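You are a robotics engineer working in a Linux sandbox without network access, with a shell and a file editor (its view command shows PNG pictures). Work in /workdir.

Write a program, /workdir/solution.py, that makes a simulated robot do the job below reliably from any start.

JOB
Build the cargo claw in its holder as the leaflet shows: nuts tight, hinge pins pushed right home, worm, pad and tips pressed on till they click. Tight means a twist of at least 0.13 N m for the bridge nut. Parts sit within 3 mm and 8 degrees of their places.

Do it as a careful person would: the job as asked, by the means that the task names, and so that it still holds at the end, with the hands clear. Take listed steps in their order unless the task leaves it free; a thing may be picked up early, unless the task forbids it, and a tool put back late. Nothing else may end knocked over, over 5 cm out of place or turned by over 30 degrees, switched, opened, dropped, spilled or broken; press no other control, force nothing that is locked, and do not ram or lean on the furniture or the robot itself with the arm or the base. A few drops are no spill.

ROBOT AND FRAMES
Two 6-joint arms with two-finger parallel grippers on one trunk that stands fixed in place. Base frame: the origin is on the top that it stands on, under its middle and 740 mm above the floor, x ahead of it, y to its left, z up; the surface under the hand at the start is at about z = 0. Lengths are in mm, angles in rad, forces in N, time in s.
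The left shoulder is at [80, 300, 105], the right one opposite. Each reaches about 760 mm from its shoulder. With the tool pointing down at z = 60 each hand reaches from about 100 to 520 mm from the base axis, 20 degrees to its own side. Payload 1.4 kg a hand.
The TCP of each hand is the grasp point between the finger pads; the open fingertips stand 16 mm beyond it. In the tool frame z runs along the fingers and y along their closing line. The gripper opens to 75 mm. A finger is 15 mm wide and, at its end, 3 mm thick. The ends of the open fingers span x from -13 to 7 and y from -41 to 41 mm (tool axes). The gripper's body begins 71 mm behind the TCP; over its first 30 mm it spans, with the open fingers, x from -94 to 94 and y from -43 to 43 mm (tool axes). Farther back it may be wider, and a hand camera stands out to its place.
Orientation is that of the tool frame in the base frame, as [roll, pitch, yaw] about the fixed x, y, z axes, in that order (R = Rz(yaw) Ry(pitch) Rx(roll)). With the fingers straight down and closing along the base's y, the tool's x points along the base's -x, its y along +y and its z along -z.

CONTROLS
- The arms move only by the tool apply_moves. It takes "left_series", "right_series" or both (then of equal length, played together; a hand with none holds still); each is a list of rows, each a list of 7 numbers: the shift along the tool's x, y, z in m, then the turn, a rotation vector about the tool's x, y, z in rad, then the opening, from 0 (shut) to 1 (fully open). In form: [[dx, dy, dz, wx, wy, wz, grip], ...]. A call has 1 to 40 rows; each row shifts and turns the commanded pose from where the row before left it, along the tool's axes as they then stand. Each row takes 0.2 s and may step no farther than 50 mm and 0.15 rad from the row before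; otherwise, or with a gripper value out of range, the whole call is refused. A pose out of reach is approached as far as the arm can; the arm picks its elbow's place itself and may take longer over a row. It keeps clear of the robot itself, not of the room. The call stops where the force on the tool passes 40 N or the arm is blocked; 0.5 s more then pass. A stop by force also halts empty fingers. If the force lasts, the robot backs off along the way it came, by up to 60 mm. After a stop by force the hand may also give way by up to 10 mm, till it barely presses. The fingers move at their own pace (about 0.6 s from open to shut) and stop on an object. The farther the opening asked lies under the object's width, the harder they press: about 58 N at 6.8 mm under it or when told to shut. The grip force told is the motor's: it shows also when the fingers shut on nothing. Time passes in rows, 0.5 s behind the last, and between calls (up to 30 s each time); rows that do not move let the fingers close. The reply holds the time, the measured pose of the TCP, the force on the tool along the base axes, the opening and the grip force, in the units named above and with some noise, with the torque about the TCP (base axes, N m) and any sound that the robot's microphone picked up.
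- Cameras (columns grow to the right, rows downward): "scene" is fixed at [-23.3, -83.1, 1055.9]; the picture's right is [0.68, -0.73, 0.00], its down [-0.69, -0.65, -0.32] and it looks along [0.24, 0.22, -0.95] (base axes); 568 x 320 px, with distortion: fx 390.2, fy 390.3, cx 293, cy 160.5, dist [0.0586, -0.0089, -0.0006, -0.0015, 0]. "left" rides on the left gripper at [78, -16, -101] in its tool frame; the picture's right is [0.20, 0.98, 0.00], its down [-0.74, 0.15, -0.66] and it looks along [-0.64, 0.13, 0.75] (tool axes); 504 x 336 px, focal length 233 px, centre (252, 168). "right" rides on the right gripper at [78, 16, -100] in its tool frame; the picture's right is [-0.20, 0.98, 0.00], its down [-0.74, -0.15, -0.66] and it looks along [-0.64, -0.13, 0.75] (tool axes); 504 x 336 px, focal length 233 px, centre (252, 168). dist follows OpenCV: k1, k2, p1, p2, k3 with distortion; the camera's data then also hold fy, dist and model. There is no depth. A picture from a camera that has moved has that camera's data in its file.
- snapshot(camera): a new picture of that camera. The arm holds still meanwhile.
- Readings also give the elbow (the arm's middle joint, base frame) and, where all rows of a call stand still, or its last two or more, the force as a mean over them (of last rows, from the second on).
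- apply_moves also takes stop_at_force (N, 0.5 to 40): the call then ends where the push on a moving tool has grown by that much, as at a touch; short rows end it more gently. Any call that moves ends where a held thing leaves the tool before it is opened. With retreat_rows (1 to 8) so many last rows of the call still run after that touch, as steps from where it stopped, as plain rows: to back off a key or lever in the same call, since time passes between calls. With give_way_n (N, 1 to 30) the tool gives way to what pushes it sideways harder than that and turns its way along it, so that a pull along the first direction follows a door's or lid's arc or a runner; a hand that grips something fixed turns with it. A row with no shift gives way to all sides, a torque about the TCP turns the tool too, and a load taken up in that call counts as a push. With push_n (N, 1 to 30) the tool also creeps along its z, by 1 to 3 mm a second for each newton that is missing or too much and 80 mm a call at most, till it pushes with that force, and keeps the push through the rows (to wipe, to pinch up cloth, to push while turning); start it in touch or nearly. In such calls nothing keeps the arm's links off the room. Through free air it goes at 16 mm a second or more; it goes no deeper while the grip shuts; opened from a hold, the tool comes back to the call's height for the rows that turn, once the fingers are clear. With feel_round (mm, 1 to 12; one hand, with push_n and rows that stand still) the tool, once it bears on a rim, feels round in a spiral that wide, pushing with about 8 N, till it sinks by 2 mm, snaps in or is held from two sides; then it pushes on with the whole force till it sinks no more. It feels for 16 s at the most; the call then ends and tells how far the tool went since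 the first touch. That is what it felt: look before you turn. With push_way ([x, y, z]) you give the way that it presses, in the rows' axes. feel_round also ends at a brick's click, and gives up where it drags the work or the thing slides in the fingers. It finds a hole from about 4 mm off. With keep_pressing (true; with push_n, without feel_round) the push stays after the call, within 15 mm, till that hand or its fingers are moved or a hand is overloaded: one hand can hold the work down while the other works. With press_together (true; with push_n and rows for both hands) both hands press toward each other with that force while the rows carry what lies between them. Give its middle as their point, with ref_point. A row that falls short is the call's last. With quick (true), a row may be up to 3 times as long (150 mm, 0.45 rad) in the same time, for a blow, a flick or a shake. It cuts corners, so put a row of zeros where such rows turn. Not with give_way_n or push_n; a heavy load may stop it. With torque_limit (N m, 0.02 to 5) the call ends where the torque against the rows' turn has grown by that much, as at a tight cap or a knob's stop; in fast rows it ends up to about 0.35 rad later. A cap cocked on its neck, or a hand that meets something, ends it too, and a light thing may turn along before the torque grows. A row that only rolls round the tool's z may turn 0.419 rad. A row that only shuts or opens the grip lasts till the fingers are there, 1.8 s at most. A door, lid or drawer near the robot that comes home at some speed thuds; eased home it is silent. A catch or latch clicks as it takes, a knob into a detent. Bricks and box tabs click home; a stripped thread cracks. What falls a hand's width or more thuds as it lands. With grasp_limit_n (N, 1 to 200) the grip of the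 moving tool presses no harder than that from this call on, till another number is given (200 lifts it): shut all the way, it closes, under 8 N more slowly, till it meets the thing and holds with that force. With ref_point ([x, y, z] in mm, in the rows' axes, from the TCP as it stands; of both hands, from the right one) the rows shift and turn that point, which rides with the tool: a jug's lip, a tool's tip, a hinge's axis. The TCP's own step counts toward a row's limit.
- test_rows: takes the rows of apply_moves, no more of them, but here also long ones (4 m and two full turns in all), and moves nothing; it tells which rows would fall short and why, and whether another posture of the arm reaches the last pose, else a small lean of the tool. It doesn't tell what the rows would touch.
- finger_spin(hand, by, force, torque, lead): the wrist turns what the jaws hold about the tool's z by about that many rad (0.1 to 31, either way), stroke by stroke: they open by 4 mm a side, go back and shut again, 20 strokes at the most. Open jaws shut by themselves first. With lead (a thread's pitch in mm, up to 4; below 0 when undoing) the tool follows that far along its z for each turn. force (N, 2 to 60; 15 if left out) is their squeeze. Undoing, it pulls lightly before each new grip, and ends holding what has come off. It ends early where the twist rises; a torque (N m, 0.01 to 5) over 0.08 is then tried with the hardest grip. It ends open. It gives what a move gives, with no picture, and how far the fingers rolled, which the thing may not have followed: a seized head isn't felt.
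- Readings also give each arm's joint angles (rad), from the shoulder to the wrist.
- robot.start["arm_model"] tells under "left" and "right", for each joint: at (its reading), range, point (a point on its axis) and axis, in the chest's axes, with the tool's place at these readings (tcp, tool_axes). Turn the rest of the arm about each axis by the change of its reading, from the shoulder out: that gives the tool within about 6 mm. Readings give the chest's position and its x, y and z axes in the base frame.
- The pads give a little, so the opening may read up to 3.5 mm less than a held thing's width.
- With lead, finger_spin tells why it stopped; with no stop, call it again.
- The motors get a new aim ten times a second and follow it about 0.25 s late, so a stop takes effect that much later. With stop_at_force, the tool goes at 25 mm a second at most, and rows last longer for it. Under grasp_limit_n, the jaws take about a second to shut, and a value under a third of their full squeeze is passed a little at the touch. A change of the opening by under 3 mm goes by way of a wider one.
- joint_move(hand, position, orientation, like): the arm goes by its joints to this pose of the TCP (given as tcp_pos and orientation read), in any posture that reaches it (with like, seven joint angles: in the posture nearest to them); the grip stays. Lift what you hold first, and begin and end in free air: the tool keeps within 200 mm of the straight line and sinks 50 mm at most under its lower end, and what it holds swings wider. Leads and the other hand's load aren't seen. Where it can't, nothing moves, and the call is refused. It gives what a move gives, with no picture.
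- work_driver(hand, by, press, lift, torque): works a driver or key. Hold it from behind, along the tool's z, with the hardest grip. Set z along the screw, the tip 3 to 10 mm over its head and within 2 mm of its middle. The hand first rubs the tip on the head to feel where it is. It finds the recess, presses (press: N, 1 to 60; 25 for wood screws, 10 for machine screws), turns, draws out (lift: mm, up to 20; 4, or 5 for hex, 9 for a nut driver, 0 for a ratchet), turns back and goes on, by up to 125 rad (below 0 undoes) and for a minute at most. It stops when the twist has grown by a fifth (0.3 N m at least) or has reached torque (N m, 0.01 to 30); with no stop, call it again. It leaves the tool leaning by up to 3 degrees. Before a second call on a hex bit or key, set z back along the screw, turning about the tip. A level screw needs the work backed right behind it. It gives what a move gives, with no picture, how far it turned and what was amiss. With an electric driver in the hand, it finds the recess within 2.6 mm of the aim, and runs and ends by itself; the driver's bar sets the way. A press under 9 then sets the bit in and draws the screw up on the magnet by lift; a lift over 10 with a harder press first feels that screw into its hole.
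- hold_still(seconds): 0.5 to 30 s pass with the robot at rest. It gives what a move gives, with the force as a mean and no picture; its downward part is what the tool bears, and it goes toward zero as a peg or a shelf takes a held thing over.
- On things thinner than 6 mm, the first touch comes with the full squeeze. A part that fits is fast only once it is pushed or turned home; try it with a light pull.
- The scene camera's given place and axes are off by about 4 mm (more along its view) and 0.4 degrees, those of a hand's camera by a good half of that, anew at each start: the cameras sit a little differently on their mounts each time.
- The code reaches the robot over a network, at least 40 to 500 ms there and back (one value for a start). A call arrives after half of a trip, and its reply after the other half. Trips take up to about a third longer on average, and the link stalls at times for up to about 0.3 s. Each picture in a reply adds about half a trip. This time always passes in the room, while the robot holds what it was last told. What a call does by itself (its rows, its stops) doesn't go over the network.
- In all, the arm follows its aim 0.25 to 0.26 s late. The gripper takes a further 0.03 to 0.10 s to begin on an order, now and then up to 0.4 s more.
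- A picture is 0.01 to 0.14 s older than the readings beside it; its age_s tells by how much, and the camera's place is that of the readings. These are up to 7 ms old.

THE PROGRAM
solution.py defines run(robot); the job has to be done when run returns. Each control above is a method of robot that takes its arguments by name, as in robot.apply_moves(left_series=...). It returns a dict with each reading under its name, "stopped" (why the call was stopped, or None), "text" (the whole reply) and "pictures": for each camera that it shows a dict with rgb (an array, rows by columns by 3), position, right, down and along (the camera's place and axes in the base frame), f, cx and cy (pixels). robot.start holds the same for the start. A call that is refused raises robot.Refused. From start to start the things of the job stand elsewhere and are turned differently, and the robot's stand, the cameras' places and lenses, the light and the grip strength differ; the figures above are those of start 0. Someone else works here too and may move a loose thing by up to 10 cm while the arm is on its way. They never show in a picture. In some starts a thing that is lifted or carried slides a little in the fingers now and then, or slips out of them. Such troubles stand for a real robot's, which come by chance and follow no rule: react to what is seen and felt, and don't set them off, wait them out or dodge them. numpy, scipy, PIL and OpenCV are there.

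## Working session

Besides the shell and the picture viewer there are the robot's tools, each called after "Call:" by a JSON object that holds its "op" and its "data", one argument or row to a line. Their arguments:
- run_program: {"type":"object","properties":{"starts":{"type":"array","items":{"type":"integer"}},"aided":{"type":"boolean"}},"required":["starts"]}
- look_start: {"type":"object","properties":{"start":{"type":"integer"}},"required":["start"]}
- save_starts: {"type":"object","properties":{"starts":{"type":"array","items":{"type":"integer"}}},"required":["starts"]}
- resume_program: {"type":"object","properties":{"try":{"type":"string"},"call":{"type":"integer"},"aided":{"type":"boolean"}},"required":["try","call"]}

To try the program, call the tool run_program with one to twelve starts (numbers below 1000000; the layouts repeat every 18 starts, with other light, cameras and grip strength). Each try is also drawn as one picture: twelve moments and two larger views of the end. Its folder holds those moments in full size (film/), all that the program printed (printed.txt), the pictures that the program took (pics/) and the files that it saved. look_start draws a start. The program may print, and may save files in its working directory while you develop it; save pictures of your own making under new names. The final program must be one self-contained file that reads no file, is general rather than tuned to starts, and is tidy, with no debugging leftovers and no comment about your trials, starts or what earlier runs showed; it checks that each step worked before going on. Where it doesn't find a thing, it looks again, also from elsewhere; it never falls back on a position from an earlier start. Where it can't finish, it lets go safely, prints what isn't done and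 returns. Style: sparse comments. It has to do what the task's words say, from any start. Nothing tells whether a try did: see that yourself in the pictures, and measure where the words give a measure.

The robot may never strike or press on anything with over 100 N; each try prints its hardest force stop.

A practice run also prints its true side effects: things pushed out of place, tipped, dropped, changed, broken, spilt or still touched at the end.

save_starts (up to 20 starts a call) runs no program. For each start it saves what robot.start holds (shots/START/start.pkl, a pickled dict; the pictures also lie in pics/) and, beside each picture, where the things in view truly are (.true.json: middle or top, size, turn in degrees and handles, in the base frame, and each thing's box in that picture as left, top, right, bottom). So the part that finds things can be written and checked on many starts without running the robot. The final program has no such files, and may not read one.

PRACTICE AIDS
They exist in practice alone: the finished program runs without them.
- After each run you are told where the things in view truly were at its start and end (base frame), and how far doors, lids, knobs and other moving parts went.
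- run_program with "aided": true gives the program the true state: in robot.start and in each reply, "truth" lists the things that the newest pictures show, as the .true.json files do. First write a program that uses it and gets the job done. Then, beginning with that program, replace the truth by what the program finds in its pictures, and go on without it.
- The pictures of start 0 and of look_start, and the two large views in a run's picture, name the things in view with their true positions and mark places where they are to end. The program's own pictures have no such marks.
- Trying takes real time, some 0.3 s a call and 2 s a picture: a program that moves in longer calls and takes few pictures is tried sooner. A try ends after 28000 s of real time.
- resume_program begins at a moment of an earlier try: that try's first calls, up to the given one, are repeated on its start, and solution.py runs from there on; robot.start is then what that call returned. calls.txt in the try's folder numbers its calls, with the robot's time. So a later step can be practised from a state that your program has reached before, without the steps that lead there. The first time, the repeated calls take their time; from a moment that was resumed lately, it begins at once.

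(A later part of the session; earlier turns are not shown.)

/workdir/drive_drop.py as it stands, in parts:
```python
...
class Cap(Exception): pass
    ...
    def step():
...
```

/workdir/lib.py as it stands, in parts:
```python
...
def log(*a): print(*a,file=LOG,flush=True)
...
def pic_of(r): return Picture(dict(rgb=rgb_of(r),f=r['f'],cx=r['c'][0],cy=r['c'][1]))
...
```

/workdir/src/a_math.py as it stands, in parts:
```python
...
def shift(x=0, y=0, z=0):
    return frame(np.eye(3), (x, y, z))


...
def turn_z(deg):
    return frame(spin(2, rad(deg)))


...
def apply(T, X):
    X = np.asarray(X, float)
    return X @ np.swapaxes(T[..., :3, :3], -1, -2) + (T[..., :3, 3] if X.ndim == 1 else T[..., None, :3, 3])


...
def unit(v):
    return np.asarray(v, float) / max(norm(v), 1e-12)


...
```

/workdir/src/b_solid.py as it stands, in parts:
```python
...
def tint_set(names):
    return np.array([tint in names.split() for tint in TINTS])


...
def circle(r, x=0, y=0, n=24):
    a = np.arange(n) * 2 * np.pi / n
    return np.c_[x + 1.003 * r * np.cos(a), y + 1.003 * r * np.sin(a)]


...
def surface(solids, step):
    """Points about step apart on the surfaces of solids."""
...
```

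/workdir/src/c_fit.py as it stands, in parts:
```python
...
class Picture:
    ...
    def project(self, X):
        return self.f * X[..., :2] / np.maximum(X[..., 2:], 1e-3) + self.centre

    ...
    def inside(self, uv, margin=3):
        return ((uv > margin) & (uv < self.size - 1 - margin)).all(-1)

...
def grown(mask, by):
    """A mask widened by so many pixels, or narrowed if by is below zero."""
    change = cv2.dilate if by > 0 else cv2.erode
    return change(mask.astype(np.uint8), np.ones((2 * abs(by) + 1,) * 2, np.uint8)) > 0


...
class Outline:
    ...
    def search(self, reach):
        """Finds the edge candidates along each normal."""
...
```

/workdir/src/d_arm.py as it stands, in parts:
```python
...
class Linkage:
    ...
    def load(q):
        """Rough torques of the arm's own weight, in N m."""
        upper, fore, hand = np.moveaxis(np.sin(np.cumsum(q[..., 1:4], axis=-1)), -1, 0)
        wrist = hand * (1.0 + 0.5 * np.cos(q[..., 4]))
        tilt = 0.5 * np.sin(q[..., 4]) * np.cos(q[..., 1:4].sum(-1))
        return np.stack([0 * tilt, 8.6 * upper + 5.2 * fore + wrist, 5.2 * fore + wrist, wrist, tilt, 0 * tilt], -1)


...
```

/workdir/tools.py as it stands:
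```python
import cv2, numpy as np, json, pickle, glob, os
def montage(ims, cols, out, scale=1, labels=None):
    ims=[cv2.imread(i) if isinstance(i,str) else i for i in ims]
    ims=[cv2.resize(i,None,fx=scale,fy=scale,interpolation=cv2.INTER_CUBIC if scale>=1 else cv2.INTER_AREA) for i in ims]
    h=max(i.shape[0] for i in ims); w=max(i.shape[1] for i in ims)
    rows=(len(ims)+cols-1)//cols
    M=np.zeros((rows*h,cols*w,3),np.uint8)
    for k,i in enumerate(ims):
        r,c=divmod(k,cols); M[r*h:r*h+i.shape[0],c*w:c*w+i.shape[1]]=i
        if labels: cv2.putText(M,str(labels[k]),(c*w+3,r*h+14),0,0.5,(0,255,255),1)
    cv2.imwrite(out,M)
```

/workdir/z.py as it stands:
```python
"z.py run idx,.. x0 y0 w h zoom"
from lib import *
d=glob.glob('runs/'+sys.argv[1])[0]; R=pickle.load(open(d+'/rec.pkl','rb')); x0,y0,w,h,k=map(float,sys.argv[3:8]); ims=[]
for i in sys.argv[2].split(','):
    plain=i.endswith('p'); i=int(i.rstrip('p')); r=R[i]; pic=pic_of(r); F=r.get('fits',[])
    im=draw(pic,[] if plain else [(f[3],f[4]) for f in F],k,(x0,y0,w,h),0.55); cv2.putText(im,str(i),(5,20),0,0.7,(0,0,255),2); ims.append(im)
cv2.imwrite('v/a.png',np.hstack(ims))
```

View /workdir/v/a.png

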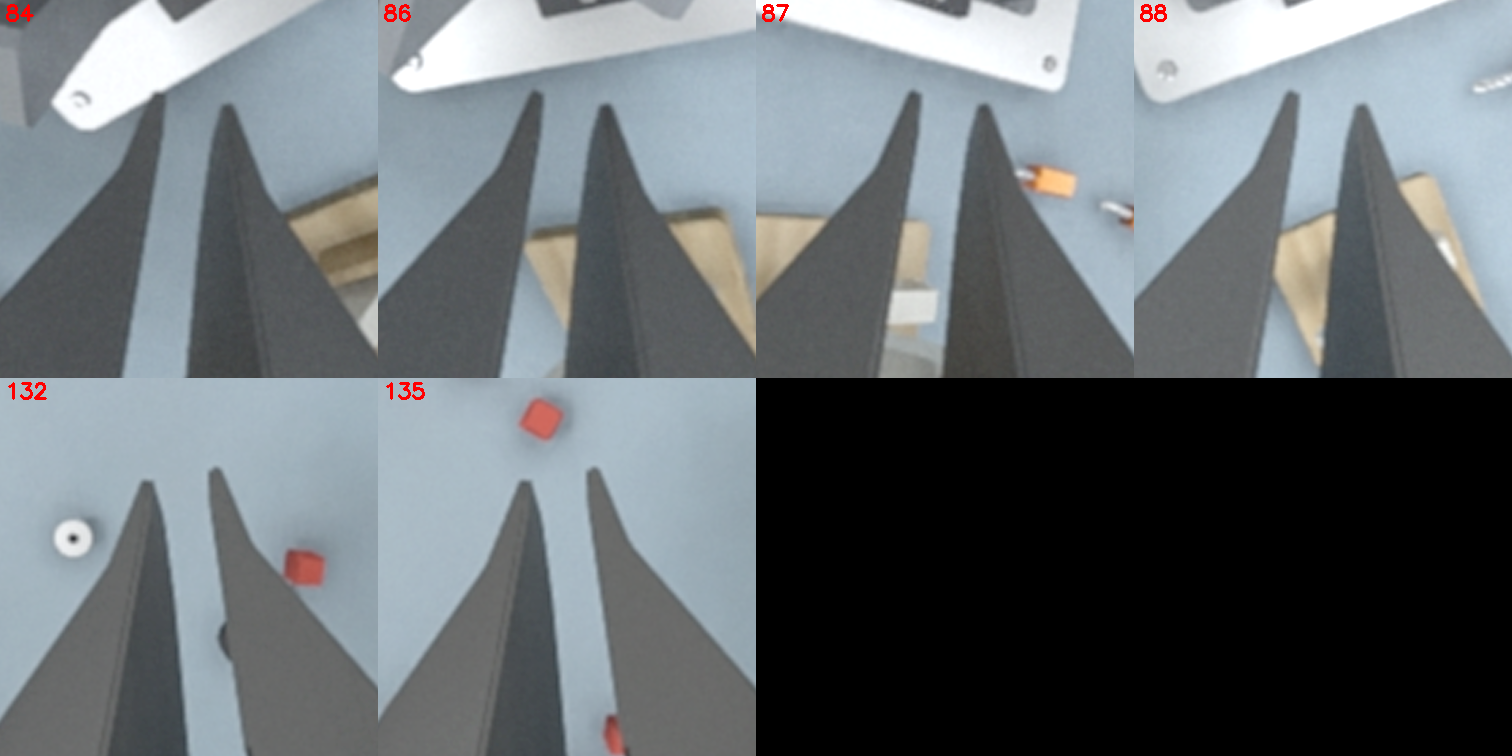

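```bash
cd /workdir; python z.py 021_start30 70,84,86,87,132,135 0 0 504 336 1.3; python - <<'E'
from lib import *
R=pickle.load(open('runs/021_start30/rec.pkl','rb'))
seen={}
for i,r in enumerate(R):
    for t in r['truth'] or []:
        if 'nut' in t['name']: seen.setdefault(tuple(t['centre']),[]).append(i)
for k,v in seen.items(): print(k,v[:20],len(v))
E
```

```text
(352.0, -296.0, 7.0) [0, 1, 2, 14, 15, 16, 17, 18, 19, 20, 21, 22, 23, 38, 39, 40, 48, 53, 54, 55] 30
(341.0, -354.0, 7.0) [0, 1, 2, 3, 4, 5, 6, 7, 8, 9, 10, 11, 12, 13, 14, 15, 16, 17, 18, 19] 138
(353.0, -296.0, 30.0) [66] 1
(369.0, 500.0, 9.0) [73, 78, 84, 96, 97, 111, 114, 115, 116, 117, 118, 119, 120, 121, 122, 123, 124, 125, 126, 127] 165
(339.0, -354.0, 28.0) [138] 1
(297.0, -67.0, 115.0) [139] 1
(297.0, -67.0, 109.0) [140] 1
(298.0, -67.0, 100.0) [141, 142, 143, 144, 145, 146, 147, 148, 149, 150, 151, 152, 153, 154, 155, 156, 157, 158, 159, 160] 217
```

View /workdir/v/a.png

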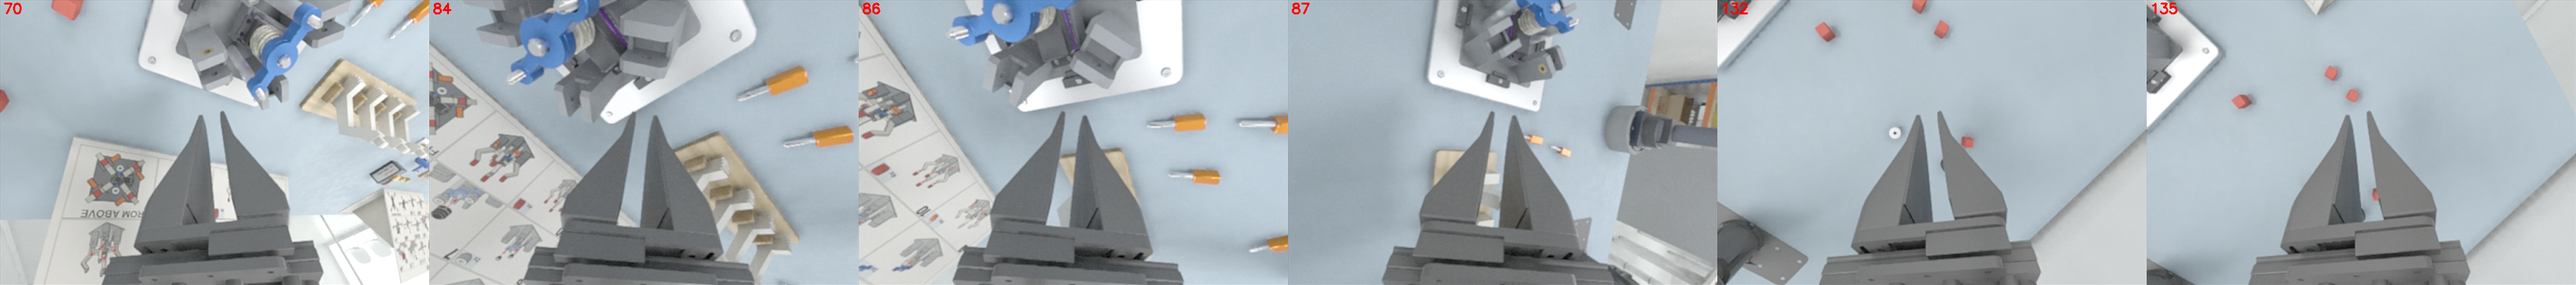

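```bash
cd /workdir; cat z.py | head -20; python - <<'E'
from lib import *
R=pickle.load(open('runs/021_start30/rec.pkl','rb'))
ims=[]
for i in (113,114,115,116):
    r=R[i]; p=pic_of(r); uv=p.project(apply(inv(r['C']),[369,500,9])); print(i,r['h'],uv,r['C'][:3,3])
    im=cv2.resize(p.rgb[:,:,::-1],None,fx=1.5,fy=1.5); cv2.circle(im,tuple((uv*1.5).astype(int)),25,(0,0,255),1); ims.append(im)
cv2.imwrite('v/a.png',np.vstack([np.hstack(ims[:2]),np.hstack(ims[2:])]))
E
grep -n "spot.* 3[67].\.[0-9]* *\(49\|50\)" runs/021_start30/log.txt | head -20
```

```text
"z.py run idx,.. x0 y0 w h zoom"
from lib import *
d=glob.glob('runs/'+sys.argv[1])[0]; R=pickle.load(open(d+'/rec.pkl','rb')); x0,y0,w,h,k=map(float,sys.argv[3:8]); ims=[]
for i in sys.argv[2].split(','):
    plain=i.endswith('p'); i=int(i.rstrip('p')); r=R[i]; pic=pic_of(r); F=r.get('fits',[])
    im=draw(pic,[] if plain else [(f[3],f[4]) for f in F],k,(x0,y0,w,h),0.55); cv2.putText(im,str(i),(5,20),0,0.7,(0,0,255),2); ims.append(im)
cv2.imwrite('v/a.png',np.hstack(ims))
113 right [402.75 -49.86] [335.45 136.59 350.33]
114 left [245.74  93.12] [371.61 473.65 208.34]
115 left [243.76  97.72] [344.73 577.87 187.75]
116 left [250.13  86.21] [221.44 452.43 215.38]
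```

View /workdir/v/a.png

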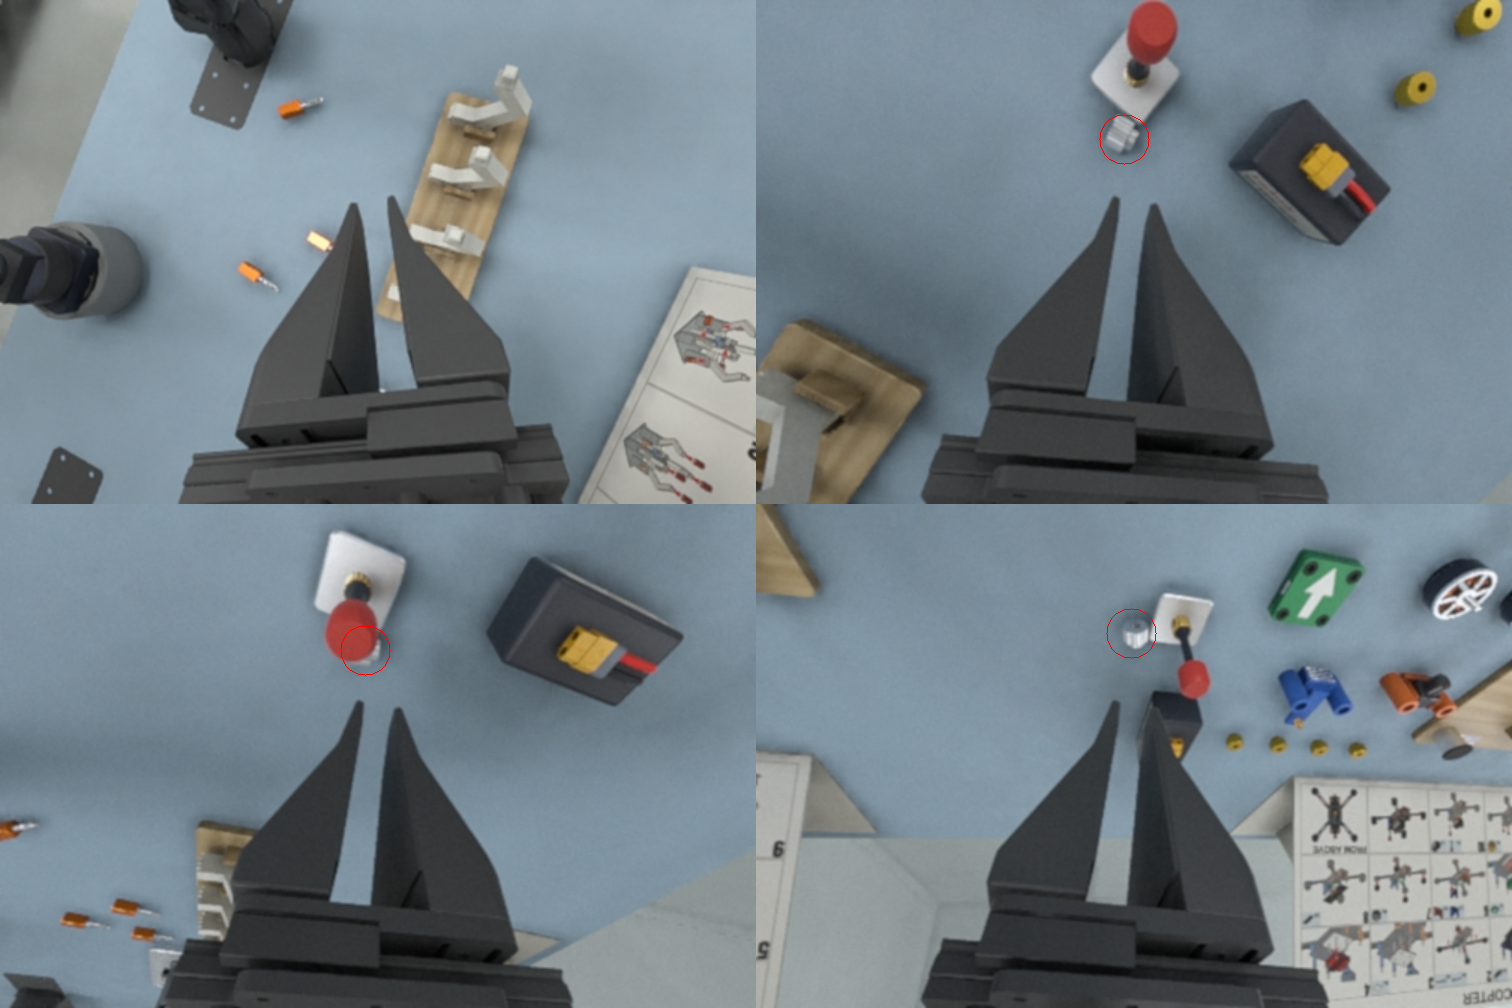

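```bash
cd /workdir; grep -H FOUND runs/01[6-9]*/log.txt runs/02*/log.txt | sed 's/runs\///; s/\/log.txt//' | awk '{t=($0~/true/)?"T":"-"; print $1,$3,$4,$5,t,$6,$7,$8,$9}' | sort -k3,3n | cut -c1-90 | head -70; grep -n "SETBACK" runs/021_start33/log.txt
```

```text
019_start3:FOUND bush 0.51 False - [239.07 751.76 24. ]
021_start30:FOUND nut 0.57 False - [ 325.55 -121.33 13.15]
021_start30:FOUND nut 0.57 False - [318.57 -10.98 15.88] [
021_start30:FOUND nut 0.57 False - [321. -11.9 13.57] [-0.4
021_start30:FOUND nut 0.61 False - [ 332.84 -126.29 5.24]
019_start1:FOUND finger 0.63 False T [364.57 36.62 5.09] [-0.33
019_start1:FOUND finger 0.68 False T [ 418.37 -270.7 10.93]
019_start11:FOUND worm 0.70 True T [ 624.57 -532.63 16.6
019_start13:FOUND servo 0.70 True T [178.74 183.93 22.6 ]
019_start2:FOUND tip 0.73 False T [ 302.73 -136.69 79.97]
021_start24:FOUND servo 0.73 True T [ 219.84 -480.65 22.6
019_start13:FOUND worm 0.74 True T [180.29 10.93 16.6 ]
019_start3:FOUND bridge 0.75 False T [134.28 26.6 11.87] [
019_start4:FOUND finger 0.75 False T [132.13 67.6 6.92] [-1.
019_start4:FOUND finger 0.75 False T [134.96 -11.07 5.23] [0.64
019_start4:FOUND finger 0.75 False T [135.14 -10.38 6.44] [0.64
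019_start9:FOUND pin 0.75 True T [165.98 108.5 6.3 ]
021_start19:FOUND worm 0.75 True T [ 220.66 -231.08 16.6
021_start19:FOUND worm 0.75 True T [ 222.65 -235.41 16.6
021_start19:FOUND worm 0.75 True T [ 225.06 -237.01 16.6
021_start19:FOUND worm 0.75 True T [ 226.34 -235.62 16.6
021_start22:FOUND finger 0.75 False T [120.18 27.26 7.01] [-0.71
019_start1:FOUND finger 0.76 False T [128.85 6.13 6.89] [
019_start7:FOUND pin 0.76 True T [124.32 104.02 6.3 ]
021_start19:FOUND worm 0.76 True T [ 226.54 -235.4 16.6
021_start19:FOUND worm 0.76 True T [ 227.72 -235.24 16.6
019_start13:FOUND finger 0.77 False T [439.63 119.31 26.88] [
019_start1:FOUND finger 0.77 False T [ 258.73 -284.03 6.29]
021_start22:FOUND pin 0.77 True T [124.49 234.3 6.3 ]
019_start11:FOUND pin 0.78 True T [160.41 195.39 6.3 ]
019_start13:FOUND finger 0.78 False T [439.82 119.15 26.91] [
019_start3:FOUND bridge 0.78 False T [134.38 26.2 11.76] [
019_start4:FOUND worm 0.78 True T [158.36 12.49 16.6 ]
021_start18:FOUND pin 0.78 False T [347.25 87.12 63.29] [-0.77
021_start18:FOUND pin 0.78 False T [349.28 86.78 61.99] [-0.22
021_start21:FOUND finger 0.78 False T [424.64 491.87 6.77] [
021_start22:FOUND finger 0.78 False T [ 32.56 -110.46 7.57]
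021_start22:FOUND pin 0.78 True T [125.08 236.64 6.3 ]
019_start4:FOUND pin 0.79 True T [193.89 -41.78 6.3 ]
019_start5:FOUND finger 0.79 False T [207.02 -78.97 27.49] [
021_start18:FOUND pin 0.79 False T [347.02 87.73 62.98] [-0.05
021_start18:FOUND pin 0.79 False T [347.21 87.75 62.87] [-0.03
021_start21:FOUND finger 0.79 False T [424.45 492.52 6.21] [0.41
021_start21:FOUND finger 0.79 False T [425.55 492.69 7.95] [
021_start22:FOUND pin 0.79 True T [125.71 236.57 6.3 ]
021_start27:FOUND pin 0.79 True T [127.73 -1.54 6.3 ]
021_start29:FOUND bridge 0.79 True T [ 411.96 -493.29 9.6
021_start30:FOUND bridge 0.79 True T [ 51.71 -450.82 9.6
021_start35:FOUND tip 0.79 False - [398.47 -95.78 17.11] [-0.89
019_start13:FOUND pin 0.80 True T [207.36 133.51 6.3 ]
019_start4:FOUND finger 0.80 False T [ 185.07 -169.76 7.57]
021_start21:FOUND finger 0.80 False T [424.14 492.64 6.77] [0.41
021_start35:FOUND finger 0.80 False T [249.34 58.18 26.24] [0.68
019_start11:FOUND pin 0.81 True T [146.14 146.18 6.3 ]
019_start3:FOUND bridge 0.81 True T [ 302.04 -157.5 9.6
019_start4:FOUND tip 0.81 False - [317.9 51.46 22.71] [-0.57
019_start7:FOUND pin 0.81 True T [453.44 26.06 6.3 ]
021_start22:FOUND pin 0.81 True T [125.07 235.99 6.3 ]
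021_start28:FOUND tip 0.81 True - [ 412.27 -427.67 10.6
019_start3:FOUND bridge 0.82 False T [134.65 26.47 11.77] [
019_start4:FOUND tip 0.82 False - [318.33 51.78 22.16] [-0.62
019_start4:FOUND tip 0.82 True T [327.19 -62.12 10.6 ]
019_start9:FOUND bush 0.82 False T [ 225.84 -171.36 8.71]
021_start35:FOUND tip 0.82 False - [398.21 -97.04 15.54] [-0.89
019_start1:FOUND tip 0.83 False - [ 345.15 -463.02 7.3
019_start1:FOUND tip 0.83 False - [ 345.37 -463.09 7.4
019_start3:FOUND tip 0.83 True T [160.97 61.1 10.6 ]
019_start4:FOUND tip 0.83 False - [318.58 51.87 21.97] [-0.61
021_start18:FOUND pin 0.83 False T [347.31 87.68 62.74] [-0.01
021_start18:FOUND pin 0.83 True T [156.68 269.91 6.3 ]
346:SETBACK 772 the pad is not where it was
375:SETBACK 793 the pad cannot be reached
404:SETBACK 813 the pad cannot be reached
```

```bash
cd /workdir; cat > t36.py <<'E'
from lib import *
FL=shift(0,20.2)@turn_z(180)
X=surface([SERVO.shape.solids[-1]],1.5)
print(len(X))
br=tint_set("brass")
for d in sorted(glob.glob('runs/021_*')):
    R=pickle.load(open(d+'/rec.pkl','rb')); o=[]
    for i,r in enumerate(R[:60]):
        for n,T in r.get('items',[]):
            if n=='servo':
                p=pic_of(r); c=[]
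                for U in (T,T@FL):
                    uv=p.project(apply(U,X)); ok=p.inside(uv); u,v=np.round(uv[ok]).astype(int).T
                    c.append(grown(br[p.tints],1)[v,u].sum()/len(X))
                o.append('%d:%.2f/%.2f'%(i,*c))
    print(d[-2:],' '.join(o[:9]))
E
OMP_NUM_THREADS=1 python t36.py; sed -n 1,60p src/b_solid.py | grep -n "TINTS\|brass" 
```

```text
90
18 21:0.99/0.00 22:0.90/0.00 23:0.92/0.00 24:0.97/0.00 25:0.51/0.00 26:0.36/0.00 27:0.00/0.00 28:0.51/0.00 29:0.66/0.00
19 25:0.00/0.93 26:0.00/0.92 27:0.00/0.91 28:0.00/0.92 29:0.00/0.94 30:0.00/0.97 31:0.00/0.93 32:0.00/0.96 33:0.00/0.96
21 25:0.97/0.00 26:0.92/0.00 27:0.90/0.00 28:0.93/0.00 29:0.97/0.00 30:0.98/0.00 31:0.90/0.00 32:0.89/0.00 33:0.97/0.00
22 20:0.80/0.00 21:0.66/0.00 22:0.79/0.00 23:0.90/0.00 24:0.57/0.00 25:0.92/0.00 26:0.58/0.00 27:0.00/0.00 28:0.00/0.00
24 29:0.96/0.00 30:0.97/0.00 31:0.91/0.00 42:0.90/0.00 43:0.86/0.00 44:0.87/0.00 45:0.89/0.00 46:0.71/0.00 47:0.88/0.00
26 17:0.97/0.00 18:0.94/0.00 19:0.98/0.00 20:0.98/0.00 21:0.44/0.00 22:0.00/0.00 23:0.00/0.00 24:0.00/0.00 25:0.00/0.00
27 15:0.96/0.00 16:0.89/0.00 17:0.80/0.00 18:0.94/0.00 19:0.93/0.00 20:0.92/0.00 21:0.88/0.00 22:0.90/0.00 23:0.92/0.00
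28 25:0.98/0.00 26:0.98/0.00 27:0.99/0.00 28:1.00/0.00 29:0.97/0.00 30:0.93/0.00 31:0.92/0.00 32:0.91/0.00 33:0.96/0.00
29 25:0.74/0.00 26:0.60/0.13 27:0.81/0.19 28:0.64/0.20 29:0.72/0.19 30:0.88/0.00 31:0.00/0.00 32:0.00/0.00 33:0.00/0.00
30 16:0.98/0.00 17:0.92/0.00 18:0.93/0.00 19:0.88/0.00 20:0.94/0.00 21:0.96/0.00 22:0.97/0.00 23:0.93/0.00 24:0.89/0.00
33 22:0.90/0.00 23:0.81/0.00 24:0.84/0.00 25:0.98/0.00 26:0.92/0.00 27:0.98/0.00 28:0.90/0.00 29:0.66/0.00 30:0.00/0.00
35 17:0.94/0.00 18:0.91/0.00 19:0.93/0.00 20:0.92/0.00 21:0.88/0.00 22:0.91/0.00 23:0.88/0.00 24:0.57/0.00 25:0.00/0.00
4:TINTS = {
8:    "orange": ((4.55, 1.2, 0.12), (0.4, 0.35, 0.1)), "brass": ((4.65, 0.55, 0.07), (0.35, 0.13, 0.05)),
14:    "black": ((42, 42, 43), 1, "dark"), "hole": ((22, 22, 24), 1, "dark blue brass"), "jaw": ((48, 48, 48), 1, "dark"),
16:    "brass": ((130, 100, 50), 0, "brass wood"), "red": ((140, 38, 32), 1, "red"),
17:    "orange": ((170, 82, 14), 1, "orange brass"), "blue": ((45, 85, 160), 1, "blue"),
19:    "white": ((160, 159, 153), 0, "light"), "wood": ((140, 112, 75), 0, "wood brass"),
29:    return np.array([tint in names.split() for tint in TINTS])
```

```bash
cd /workdir; sed -n 346,435p runs/021_start33/log.txt | grep -v "travel" | cut -c1-120 | awk 'NR<30 || /FOUND|SETBACK/' ; grep -n "FOUND" runs/021_start33/log.txt | cut -c1-160; grep -n "bush" runs/021_start26/log.txt | grep "MOVE\|SETBACK" | head; grep -n "NOTE.*\(body\|arm\)" runs/021_*/log.txt | cut -c1-260 | head -20
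```

```text
SETBACK 772 the pad is not where it was
  spot #81 [ 551.9 -460.4    6.5] True False
  glimpse #82 1 [ 551.5  -460.2     7.54]
  glimpse #83 2 [ 551.36 -460.36    6.34]
  glimpse #84 3 [ 551.63 -460.35    6.65]
    fallen 0.86 0.89 [ 552.65 -459.95    5.44] [ 0.03  0.01 -1.  ] [0.94 0.35 0.03] sunk 0.0
    fallen 0.65 0.82 [ 552.45 -461.39    8.31] [ 0.6  -0.03 -0.8 ] [-0.69  0.48 -0.54] sunk 0.0
    fallen 0.86 0.89 [ 552.66 -459.95    5.43] [ 0.03  0.02 -1.  ] [1.   0.03 0.03] sunk 0.0
    fallen 0.84 0.89 [ 552.67 -459.9     8.39] [-0.  0.  1.] [1. 0. 0.] sunk 0.0
    fallen 0.67 0.82 [ 552.08 -460.98    9.18] [ 0.52  0.34 -0.78] [-0.46 -0.66 -0.59] sunk 0.0
    fallen 0.66 0.86 [ 553.15 -460.88    7.2 ] [ 0.85 -0.31 -0.43] [-0.41  0.13 -0.9 ] sunk 1.8
    fallen 0.67 0.88 [ 551.64 -460.32    9.43] [-0.23  0.06  0.97] [-0.82  0.53 -0.23] sunk 0.0
    fallen 0.76 0.89 [ 552.23 -459.89    5.56] [-0.1   0.06 -0.99] [ 0.77 -0.62 -0.11] sunk 0.3
    fallen 0.86 0.89 [ 552.68 -459.93    5.38] [ 0.03  0.01 -1.  ] [0.52 0.85 0.03] sunk 0.0
    fallen 0.67 0.84 [ 553.27 -460.47    7.3 ] [ 0.91 -0.3  -0.3 ] [-0.28  0.09 -0.95] sunk 1.7
    fallen 0.86 0.89 [ 552.65 -459.93    5.43] [ 0.03  0.01 -1.  ] [ 0.95 -0.3   0.02] sunk 0.0
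    fallen 0.86 0.88 [ 552.69 -459.9     5.38] [ 0.04  0.01 -1.  ] [-1.    0.   -0.04] sunk 0.0
    fallen 0.86 0.88 [ 552.66 -459.93    5.44] [ 0.03  0.01 -1.  ] [-1.   -0.   -0.03] sunk 0.0
    fallen 0.86 0.89 [ 552.64 -459.95    5.43] [ 0.03  0.02 -1.  ] [0.77 0.64 0.03] sunk 0.0
    fallen 0.74 0.88 [ 552.82 -459.76    5.42] [ 0.06  0.07 -1.  ] [-0.21 -0.97 -0.08] sunk 0.3
    fallen 0.63 0.83 [ 551.4  -461.65    8.72] [ 0.01 -0.98 -0.17] [ 0.03  0.17 -0.98] sunk 0.0
    fallen 0.84 0.89 [ 552.67 -459.89    8.38] [-0.  0.  1.] [1.   0.03 0.  ] sunk 0.0
    fallen 0.84 0.89 [ 552.68 -459.9     8.36] [-0.  0.  1.] [-1.   -0.03 -0.  ] sunk 0.0
    fallen 0.86 0.89 [ 552.66 -459.93    5.44] [ 0.03  0.01 -1.  ] [-1.   -0.03 -0.03] sunk 0.0
FOUND 793 pad 0.87 False [ 552.66 -459.95    5.43] [ 0.03  0.02 -1.  ] [1.   0.03 0.03] ['true [ 552. -459.    8.] yaw -
SETBACK 793 the pad cannot be reached
  spot #85 [ 552.81 -459.65    4.59] True False
  glimpse #86 1 [ 552.12 -459.96    5.91]
  glimpse #87 2 [ 551.91 -460.33    7.22]
FOUND 813 pad 0.85 False [ 551.06 -458.9     4.52] [ 0.03 -0.02 -1.  ] [-0.51 -0.86  0.01] ['true [ 552. -459.    8.] ya
SETBACK 813 the pad cannot be reached
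FOUND 836 pad 0.83 True [ 550.75 -459.12    8.6 ] [0. 0. 1.] [ 0.74 -0.68  0.  ] ['true [ 552. -459.    8.] yaw -8.0 z [
374:FOUND 793 pad 0.87 False [ 552.66 -459.95    5.43] [ 0.03  0.02 -1.  ] [1.   0.03 0.03] ['true [ 552. -459.    8.] yaw -8.0 z [0.0, 16.0]']
403:FOUND 813 pad 0.85 False [ 551.06 -458.9     4.52] [ 0.03 -0.02 -1.  ] [-0.51 -0.86  0.01] ['true [ 552. -459.    8.] yaw -8.0 z [0.0, 16.0]']
432:FOUND 836 pad 0.83 True [ 550.75 -459.12    8.6 ] [0. 0. 1.] [ 0.74 -0.68  0.  ] ['true [ 552. -459.    8.] yaw -8.0 z [0.0, 16.0]']
87:MOVE 159 bush left 3.9 [  96. -151.    6.] -> [327. 130.  74.] lean 5 [ 0.  -0.   9.5] [ 0.  0. 16.]
91:MOVE 166 bush left 4.0 [  96. -151.    6.] -> [327. 130.  74.] lean 0 [0.  0.  9.5] [ 0.    0.   15.55]
95:MOVE 169 bush left 4.0 [  96. -151.    6.] -> [327. 130.  74.] lean 5 [0.  0.  9.5] [ 0.    0.   15.83]
99:MOVE 172 bush left 4.2 [  96. -151.    6.] -> [327. 130.  74.] lean 10 [0.  0.  9.5] [ 0.    0.   16.07]
runs/021_start18/log.txt:159:    NOTE left ['stopped in row 19 (left hand): the arm was blocked (arm near the other arm); the commanded pose is now the measured one']
runs/021_start18/log.txt:165:    NOTE right ["right hand out of reach, approached as far as the arm can: row 3 (row 3: the arm would meet the robot's body; short by 6.0 mm and 0.0 rad)"]
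runs/021_start18/log.txt:649:    NOTE left ["left hand out of reach, approached as far as the arm can: row 2 (row 2: the arm would meet the robot's body; short by 5.0 mm and 0.017 rad)"]
runs/021_start18/log.txt:695:    NOTE left ["stopped in row 14 (left hand): the arm was blocked (arm near the robot's body); the commanded pose is now the measured one"]
runs/021_start18/log.txt:992:    NOTE left ['stopped in row 4 (left hand): the arm was blocked; the commanded pose is now the measured one']
runs/021_start18/log.txt:1000:    NOTE left ['stopped in row 4 (left hand): the arm was blocked; the commanded pose is now the measured one']
runs/021_start26/log.txt:89:    NOTE left ["left hand out of reach, approached as far as the arm can: row 3 (row 3: the arm would meet the robot's body; short by 6.0 mm and 0.017 rad)"]
runs/021_start26/log.txt:93:    NOTE left ["left hand out of reach, approached as far as the arm can: row 4 (row 4: the arm would meet the robot's body; short by 3.0 mm and 0.052 rad)"]
runs/021_start26/log.txt:97:    NOTE left ["left hand out of reach, approached as far as the arm can: row 1 (row 1: the arm would meet the robot's body; short by 4.0 mm and 0.017 rad)"]
```

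```bash
cd /workdir; cat > t37.py <<'E'
from lib import *
vec=lambda s:np.array(re.search(r'\[(.*?)\]',s)[1].split(),float)
rows=[]
for f in sorted(glob.glob('runs/02[1]_*/log.txt')+glob.glob('runs/019_*/log.txt')):
    tries=[];kind=None
    def flush(ok):
        if tries: rows.append((f[5:16],kind,[dict(t) for t in tries],ok))
        tries.clear()
    for l in open(f):
        s=l.strip()
        if s.startswith('MOVE'): flush(False); kind=s.split()[2]
        elif s.startswith('aligned'): tries.append(dict(n=int(s.split()[2]),a=vec(s),p=[]))
        elif s.startswith('pressed') and tries: tries[-1]['p'].append(vec(s))
        elif s.startswith('bearing') and tries: tries[-1]['b']=vec(s)
        elif s.startswith('learnt') and tries: tries[-1]['l']=vec(s)
        elif s.startswith('released'): flush(True)
from collections import Counter
for k in ('servo','worm','bush','bridge','nut','pad','finger','pin','tip'):
    print(k,sorted(Counter(len(r[2]) for r in rows if r[1]==k).items()))
D=[]
for run,k,T,ok in rows:
    if k in('finger','servo'): continue
    for i in range(1,len(T)):
        t,u=T[i-1],T[i]
        if 'l' not in t or not t['p'] or not u['p'] or t['a'][2]-t['p'][-1][2]>5 or abs(u['a'][2]-t['a'][2])>3: continue
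        d=(t['p'][-1]-t['a'])[:2]; c=(t['l']-t['p'][-1])[:2]; step=u['a'][:2]-(t['a'][:2]+c)
        good=u['a'][2]-u['p'][-1][2]>5.5 or (i==len(T)-1 and ok)
        D.append((k,i,norm(d),norm(c),step@unit(d),u['a'][:2]@unit(d),good,(u['p'][0]-u['a'])[:2]@unit(d)))
for k in ('pin','other'):
  for lo,hi in ((0,.7),(.7,1.4),(1.4,9)):
    S=[x for x in D if (x[0]=='pin')==(k=='pin') and lo<=x[2]<hi]
    print(k,lo,hi,len(S),'against',[int(x[6]) for x in S if x[5]<-0.3],'with',[int(x[6]) for x in S if x[5]>0.3],'mid',[int(x[6]) for x in S if abs(x[5])<=0.3],'repeat %.2f'%np.mean([x[7] for x in S]))
E
OMP_NUM_THREADS=1 python t37.py
```

```text
servo [(1, 4), (2, 5), (3, 5), (5, 1), (7, 1)]
worm [(1, 11), (2, 3), (3, 1), (18, 6)]
bush [(1, 11)]
bridge [(1, 6), (2, 2), (3, 1), (4, 1), (13, 1)]
nut [(1, 21)]
pad [(1, 10)]
finger [(1, 35), (2, 14), (3, 1), (5, 1), (8, 1)]
pin [(1, 27), (2, 4), (7, 2), (8, 1), (10, 1), (18, 1)]
tip [(1, 20), (2, 7), (3, 1)]
pin 0 0.7 2 against [1] with [0] mid [] repeat -0.38
pin 0.7 1.4 1 against [1] with [] mid [] repeat -0.67
pin 1.4 9 45 against [0, 1, 1, 0, 1, 1, 1, 0, 0, 1] with [0, 0, 0, 0, 0, 0, 0, 0, 0, 0, 0, 0, 0, 0, 0, 0, 0, 1, 0, 0, 0, 0, 0, 0, 0, 0, 0, 0, 0, 0, 0] mid [0, 0, 0, 0] repeat 1.89
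other 0 0.7 8 against [0, 0] with [0] mid [1, 0, 0, 0, 1] repeat -0.27
other 0.7 1.4 8 against [1, 0] with [1] mid [1, 0, 0, 0, 1] repeat 0.09
other 1.4 9 33 against [0, 1] with [0, 1, 1, 1, 0, 0, 1, 1, 0, 0, 0, 1, 1, 1, 1, 1] mid [0, 0, 0, 1, 1, 1, 0, 0, 1, 1, 1, 1, 1, 1, 1] repeat -0.18
```

```bash
cd /workdir; cat > t38.py <<'E'
from lib import *
vec=lambda s:np.array(re.search(r'\[(.*?)\]',s)[1].split(),float)
for f in sorted(glob.glob('runs/021_*/log.txt')+glob.glob('runs/019_*/log.txt')):
    kind=None;st=0
    for l in open(f):
        s=l.strip()
        if s.startswith('MOVE'): kind=s.split()[2]; arm=s.split()[3]
        if kind!='pin': continue
        if s.startswith('aligned'): a=vec(s); n=int(s.split()[2]); st=1
        elif s.startswith('advance') and st==1: c,w=[np.array(x.split(),float) for x in re.findall(r'\[(.*?)\]',s)]; st=2
        elif s.startswith('pressed') and st==2:
            st=0; p=vec(s); F=np.array(re.findall(r'\[(.*?)\]',s)[1].split(),float)
            if n<3: print(f[5:8]+f[14:16].strip('/'),arm[0],n,s.split()[1][0],'a',a[:2].round(1),'d',(p-a).round(1),'c',c.round().astype(int),'w',w.round().astype(int),'F',F.round())
E
OMP_NUM_THREADS=1 python t38.py | sed 's/  */ /g; s/\[ /[/g' | head -70
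```

```text
0190 l 0 T a [0.2 -0.8] d [-0.4 0.5 -4.8] c [0 0 0 26 0 24] w [2 1 0 19 3 21] F [1. -0. -0.]
01911 r 0 T a [0. -0.4] d [-0.1 0.2 -9.3] c [-28 0 0 0 0 0] w [-29 2 -1 1 4 -1] F [-0. 0. -1.]
01911 r 0 T a [-0.7 -0.3] d [0.3 -0.1 -5.6] c [19 0 0 0 0 -8] w [14 -1 1 0 1 -7] F [2. -1. 2.]
01911 r 0 T a [-0.7 0.2] d [1.8 0.8 -6.5] c [59 0 0 -35 91 56] w [62 0 -1 -27 92 55] F [-0. -1. -1.]
01915 r 0 T a [-0. -0.4] d [0.8 0.2 -6.9] c [17 0 0 0 0 -6] w [20 1 -2 6 0 -5] F [-0. -2. -1.]
01915 r 0 F a [0.7 0. ] d [-0.4 0.1 -3.4] c [-22 0 0 0 0 0] w [-11 -2 3 0 2 0] F [-2. 2. 2.]
01915 r 0 F a [-0.2 -0.1] d [0. -2.9 -3.1] c [0 16 0 -34 -9 0] w [0 16 1 -18 -4 2] F [-2. -2. 0.]
01915 r 1 F a [0.4 -0. ] d [0.5 -4.1 -3.4] c [0 17 0 -36 -10 0] w [2 21 1 -22 -6 2] F [-1. -2. -1.]
01915 r 2 F a [-0.5 -1.6] d [0.9 -4. -2.1] c [0 15 0 -32 -9 0] w [2 18 -1 -16 -7 0] F [-3. -2. -1.]
02118 l 0 T a [-0.2 -0.7] d [0.4 0.5 -7.9] c [0 8 0 29 0 24] w [1 9 1 30 3 23] F [-1. 1. -0.]
02118 l 0 T a [-0.3 -0.3] d [0.2 0. -8. ] c [-31 0 0 0 0 22] w [-31 1 -1 1 2 24] F [0. 0. -0.]
02118 l 0 T a [-0.1 0.3] d [1.2 -0.7 -6.2] c [20 0 0 0 0 0] w [19 0 3 -2 3 1] F [-2. -1. -1.]
02118 l 0 T a [0.5 -0.1] d [0.4 -1.7 -5.1] c [0 16 0 -34 0 0] w [2 19 0 -24 -2 2] F [-0. 1. 0.]
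02118 l 1 F a [0.2 -0.5] d [-0.2 -1.8 -3.4] c [0 15 0 -33 0 0] w [0 16 1 -18 1 4] F [-1. 2. -0.]
02118 l 2 F a [0.9 -0.9] d [0.5 -2.5 -3.1] c [0 15 0 -33 0 0] w [2 19 0 -16 -1 2] F [-1. 1. -1.]
02122 l 0 T a [-0.1 0.3] d [0.2 -0.3 -8.4] c [0 0 11 20 0 17] w [2 1 13 22 2 14] F [1. -1. 0.]
02122 l 0 T a [-0.3 0.5] d [0.6 -0.8 -5.1] c [0 14 0 -33 -5 0] w [1 13 0 -24 -5 3] F [-1. 1. -0.]
02122 l 0 T a [-0.2 -0.5] d [-0.2 -0.4 -10.1] c [-31 0 0 0 0 12] w [-32 0 2 1 4 10] F [0. -0. 0.]
02124 r 0 T a [0.5 -0.4] d [0.4 0.4 -7.4] c [23 0 0 0 0 -24] w [23 -2 2 2 -2 -21] F [-0. 0. 0.]
02124 l 0 T a [-0.2 0.3] d [0.8 0.7 -7.2] c [-16 0 0 0 0 -24] w [-14 4 -8 5 1 -19] F [-0. 1. -0.]
02124 l 0 T a [-0.8 0.2] d [0.5 0.3 -6.4] c [30 0 0 -29 65 30] w [28 2 -4 -19 63 30] F [-0. -0. 2.]
02124 r 0 F a [0.2 -0.2] d [0.1 0.2 -4.1] c [39 0 0 -31 36 45] w [34 -2 -1 -18 34 42] F [-2. -2. 2.]
02126 l 0 T a [0.1 -0. ] d [-0.2 -0.2 -5.8] c [0 8 0 27 0 21] w [1 6 4 18 1 18] F [-1. -0. -0.]
02127 l 0 F a [-0.3 0. ] d [-0.4 -0.7 -2.3] c [0 0 0 28 0 6] w [1 -1 7 5 2 3] F [1. -2. -0.]
02127 r 0 F a [0.2 -0.9] d [-1.5 -0.6 -3.4] c [0 0 0 30 0 16] w [2 0 5 8 -3 11] F [1. 1. 1.]
02127 r 1 F a [0.3 -0.1] d [-0.6 -0.7 -3.3] c [0 0 0 31 0 16] w [2 0 4 8 -3 7] F [2. 0. 1.]
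02127 l 0 F a [-0.4 0.1] d [-0.2 0. -1.3] c [36 0 0 -27 62 36] w [30 -4 0 -10 61 35] F [-3. 4. 4.]
02127 l 1 F a [0.9 -0.1] d [-1.4 -1.5 -1.5] c [47 0 0 -32 83 45] w [43 -1 1 -11 84 43] F [-0. 1. 0.]
02127 l 2 F a [0.6 -0. ] d [-1.8 -1.1 -2.7] c [43 0 0 -31 76 42] w [42 -2 3 -18 79 46] F [-1. 0. -2.]
02127 r 0 F a [-0.1 -0.2] d [0.4 -1.5 -3.9] c [0 12 0 -32 -5 0] w [1 10 1 -20 -3 0] F [-1. -2. 0.]
02127 r 1 F a [0.4 -0.1] d [0.2 -2.5 -3.5] c [0 12 0 -34 -5 0] w [2 14 0 -18 -1 0] F [-1. -1. 0.]
02127 r 2 F a [-0.7 -0.7] d [0.2 -1.7 -1.5] c [0 10 0 -26 -4 0] w [1 8 1 -9 -1 -1] F [-1. -2. -0.]
02128 r 0 F a [-0.4 -0.5] d [-0.6 -0.4 -2.9] c [22 0 0 0 0 -26] w [13 0 -1 -6 3 -26] F [1. -2. -0.]
02128 r 0 F a [-0.5 -0. ] d [0.6 -1.1 -0.4] c [0 14 0 -26 -20 0] w [1 6 0 -6 -4 -1] F [-5. -2. 3.]
02128 r 1 T a [-0.4 1.1] d [0.7 0.7 -4.1] c [49 0 0 -21 62 44] w [54 -4 1 -16 67 45] F [-1. -1. -0.]
02128 r 0 F a [0.6 0.1] d [0.6 0.4 -3.9] c [-32 0 0 -12 0 -34] w [-26 -1 0 -9 -4 -37] F [-4. 3. 4.]
02128 r 0 F a [0. 0.1] d [0.6 0.4 -2.6] c [0 0 0 33 0 -7] w [-1 -2 3 8 2 -5] F [0. 2. -1.]
02128 r 1 T a [0.2 -0.7] d [0.7 0.9 -5.7] c [0 0 0 26 0 -5] w [-1 0 0 23 2 -7] F [-1. 1. 0.]
02129 r 0 F a [0.5 -0.6] d [0.5 0.1 -4.4] c [21 0 0 0 0 -9] w [12 0 2 1 -2 -7] F [1. -2. 1.]
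02129 r 0 T a [0.6 -0.4] d [-0.5 0. -6.4] c [-26 0 0 0 0 0] w [-22 0 1 -1 0 1] F [-1. -0. 0.]
02129 r 0 F a [0.1 -0.8] d [-0.2 -3.6 -3.7] c [0 19 0 -42 -12 0] w [4 22 -2 -19 -3 0] F [-2. -2. 1.]
02129 r 1 F a [0.3 -0.8] d [0.3 -3.8 -1.6] c [0 14 0 -31 -9 0] w [2 17 1 -12 -1 3] F [-2. -1. -1.]
02129 r 2 F a [0.2 -0.3] d [0.7 -2.7 -2.2] c [0 14 0 -31 -9 0] w [4 15 0 -12 -2 2] F [-1. -1. -0.]
02129 l 0 T a [0.1 -0.1] d [-0. 0.1 -4.9] c [-18 0 0 0 0 -9] w [-15 0 1 1 -1 -11] F [1. 0. -1.]
02133 r 0 T a [0. -0.3] d [1.2 0.1 -7.4] c [20 0 0 0 0 -7] w [18 0 1 3 0 -10] F [0. 0. -1.]
02133 l 0 T a [-1. 0.] d [1. 0.7 -5.8] c [37 0 0 -33 70 38] w [35 1 -2 -21 68 40] F [-2. 2. 3.]
02133 r 0 F a [0.2 -0.2] d [2. -4.5 -3.6] c [0 18 0 -38 -10 0] w [2 22 0 -17 -10 1] F [-1. -2. -0.]
02133 r 1 F a [-0.5 -0.8] d [0.8 -1.5 -3.7] c [0 18 0 -38 -10 0] w [0 15 0 -18 -9 -1] F [-1. -0. 1.]
02133 r 2 F a [-0.3 -1.1] d [0.8 -3.1 -1.9] c [0 15 0 -32 -8 0] w [3 16 1 -14 -5 3] F [-3. -1. 1.]
02133 r 0 F a [-0. 0.6] d [-0.9 0.2 -2. ] c [0 0 0 24 0 7] w [1 0 0 7 -2 6] F [1. -0. -1.]
02135 r 0 T a [-0.5 0.2] d [1.2 -0.8 -9. ] c [22 0 0 0 0 -7] w [24 1 2 2 2 -12] F [0. 0. 1.]
02135 l 0 T a [-0. -0.8] d [-1.6 1.8 -8.7] c [49 0 0 -34 97 45] w [48 2 -3 -35 94 46] F [0. 0. -0.]
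02135 r 0 F a [0.2 0.1] d [1.7 -3.8 -1.5] c [0 13 0 -31 -11 0] w [4 14 2 -9 -7 2] F [-2. -1. 1.]
02135 r 1 F a [0.7 -0.6] d [0.7 -4.2 -3.2] c [0 14 0 -35 -13 0] w [3 20 0 -18 -9 4] F [-2. -2. -0.]
02135 r 2 F a [-0.2 0.5] d [1.5 -3.9 -3.4] c [0 15 0 -35 -13 0] w [2 21 0 -17 -13 2] F [-1. -1. -1.]
02135 l 0 F a [-0.1 -0.4] d [-0.2 -0. -4.9] c [-19 0 0 0 0 -11] w [-12 0 1 1 0 -12] F [1. 2. 2.]
02135 l 1 F a [-0.2 -0.3] d [0.1 0.4 -6.1] c [-22 0 0 0 0 -13] w [-21 0 -2 5 0 -18] F [0. 0. 0.]
```

```bash
cd /workdir; cat > t39.py <<'E'
from lib import *
vec=lambda s:np.array(re.search(r'\[(.*?)\]',s)[1].split(),float)
for f in sorted(glob.glob('runs/021_*/log.txt')+glob.glob('runs/019_*/log.txt')):
    kind=None;st=0;T=[]
    def flush():
        if len(T)>2:
            print(f[5:16],q)
            for t in T: print('   ',*t)
        T.clear()
    for l in open(f):
        s=l.strip()
        if s.startswith('MOVE'): flush(); kind=s.split()[2]; arm=s.split()[3]; lean=s.split('lean')[1].split()[0]
        if kind!='pin': continue
        if s.startswith('carry'): q=(arm,lean,vec(s).round(1))
        if s.startswith('aligned'): a=vec(s); T.append(['a',a.round(1),'p']); st=1
        elif s.startswith('pressed') and T: T[-1].append(vec(s).round(1)) if len(T[-1])<5 else T[-1].__setitem__(4,vec(s).round(1))
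        elif s.startswith('bearing'): T[-1]+=['b',vec(s).round(1)]
        elif s.startswith('learnt'): T[-1]+=['l',vec(s).round(1)]
    flush()
E
OMP_NUM_THREADS=1 python t39.py | sed 's/  */ /g; s/\[ /[/g' | head -70
```

```text
Traceback (most recent call last):
  File "/workdir/t39.py", line 12, in <module>
    if s.startswith('MOVE'): flush(); kind=s.split()[2]; arm=s.split()[3]; lean=s.split('lean')[1].split()[0]
                                                                                ~~~~~~~~~~~~~~~^^^
IndexError: list index out of range
```

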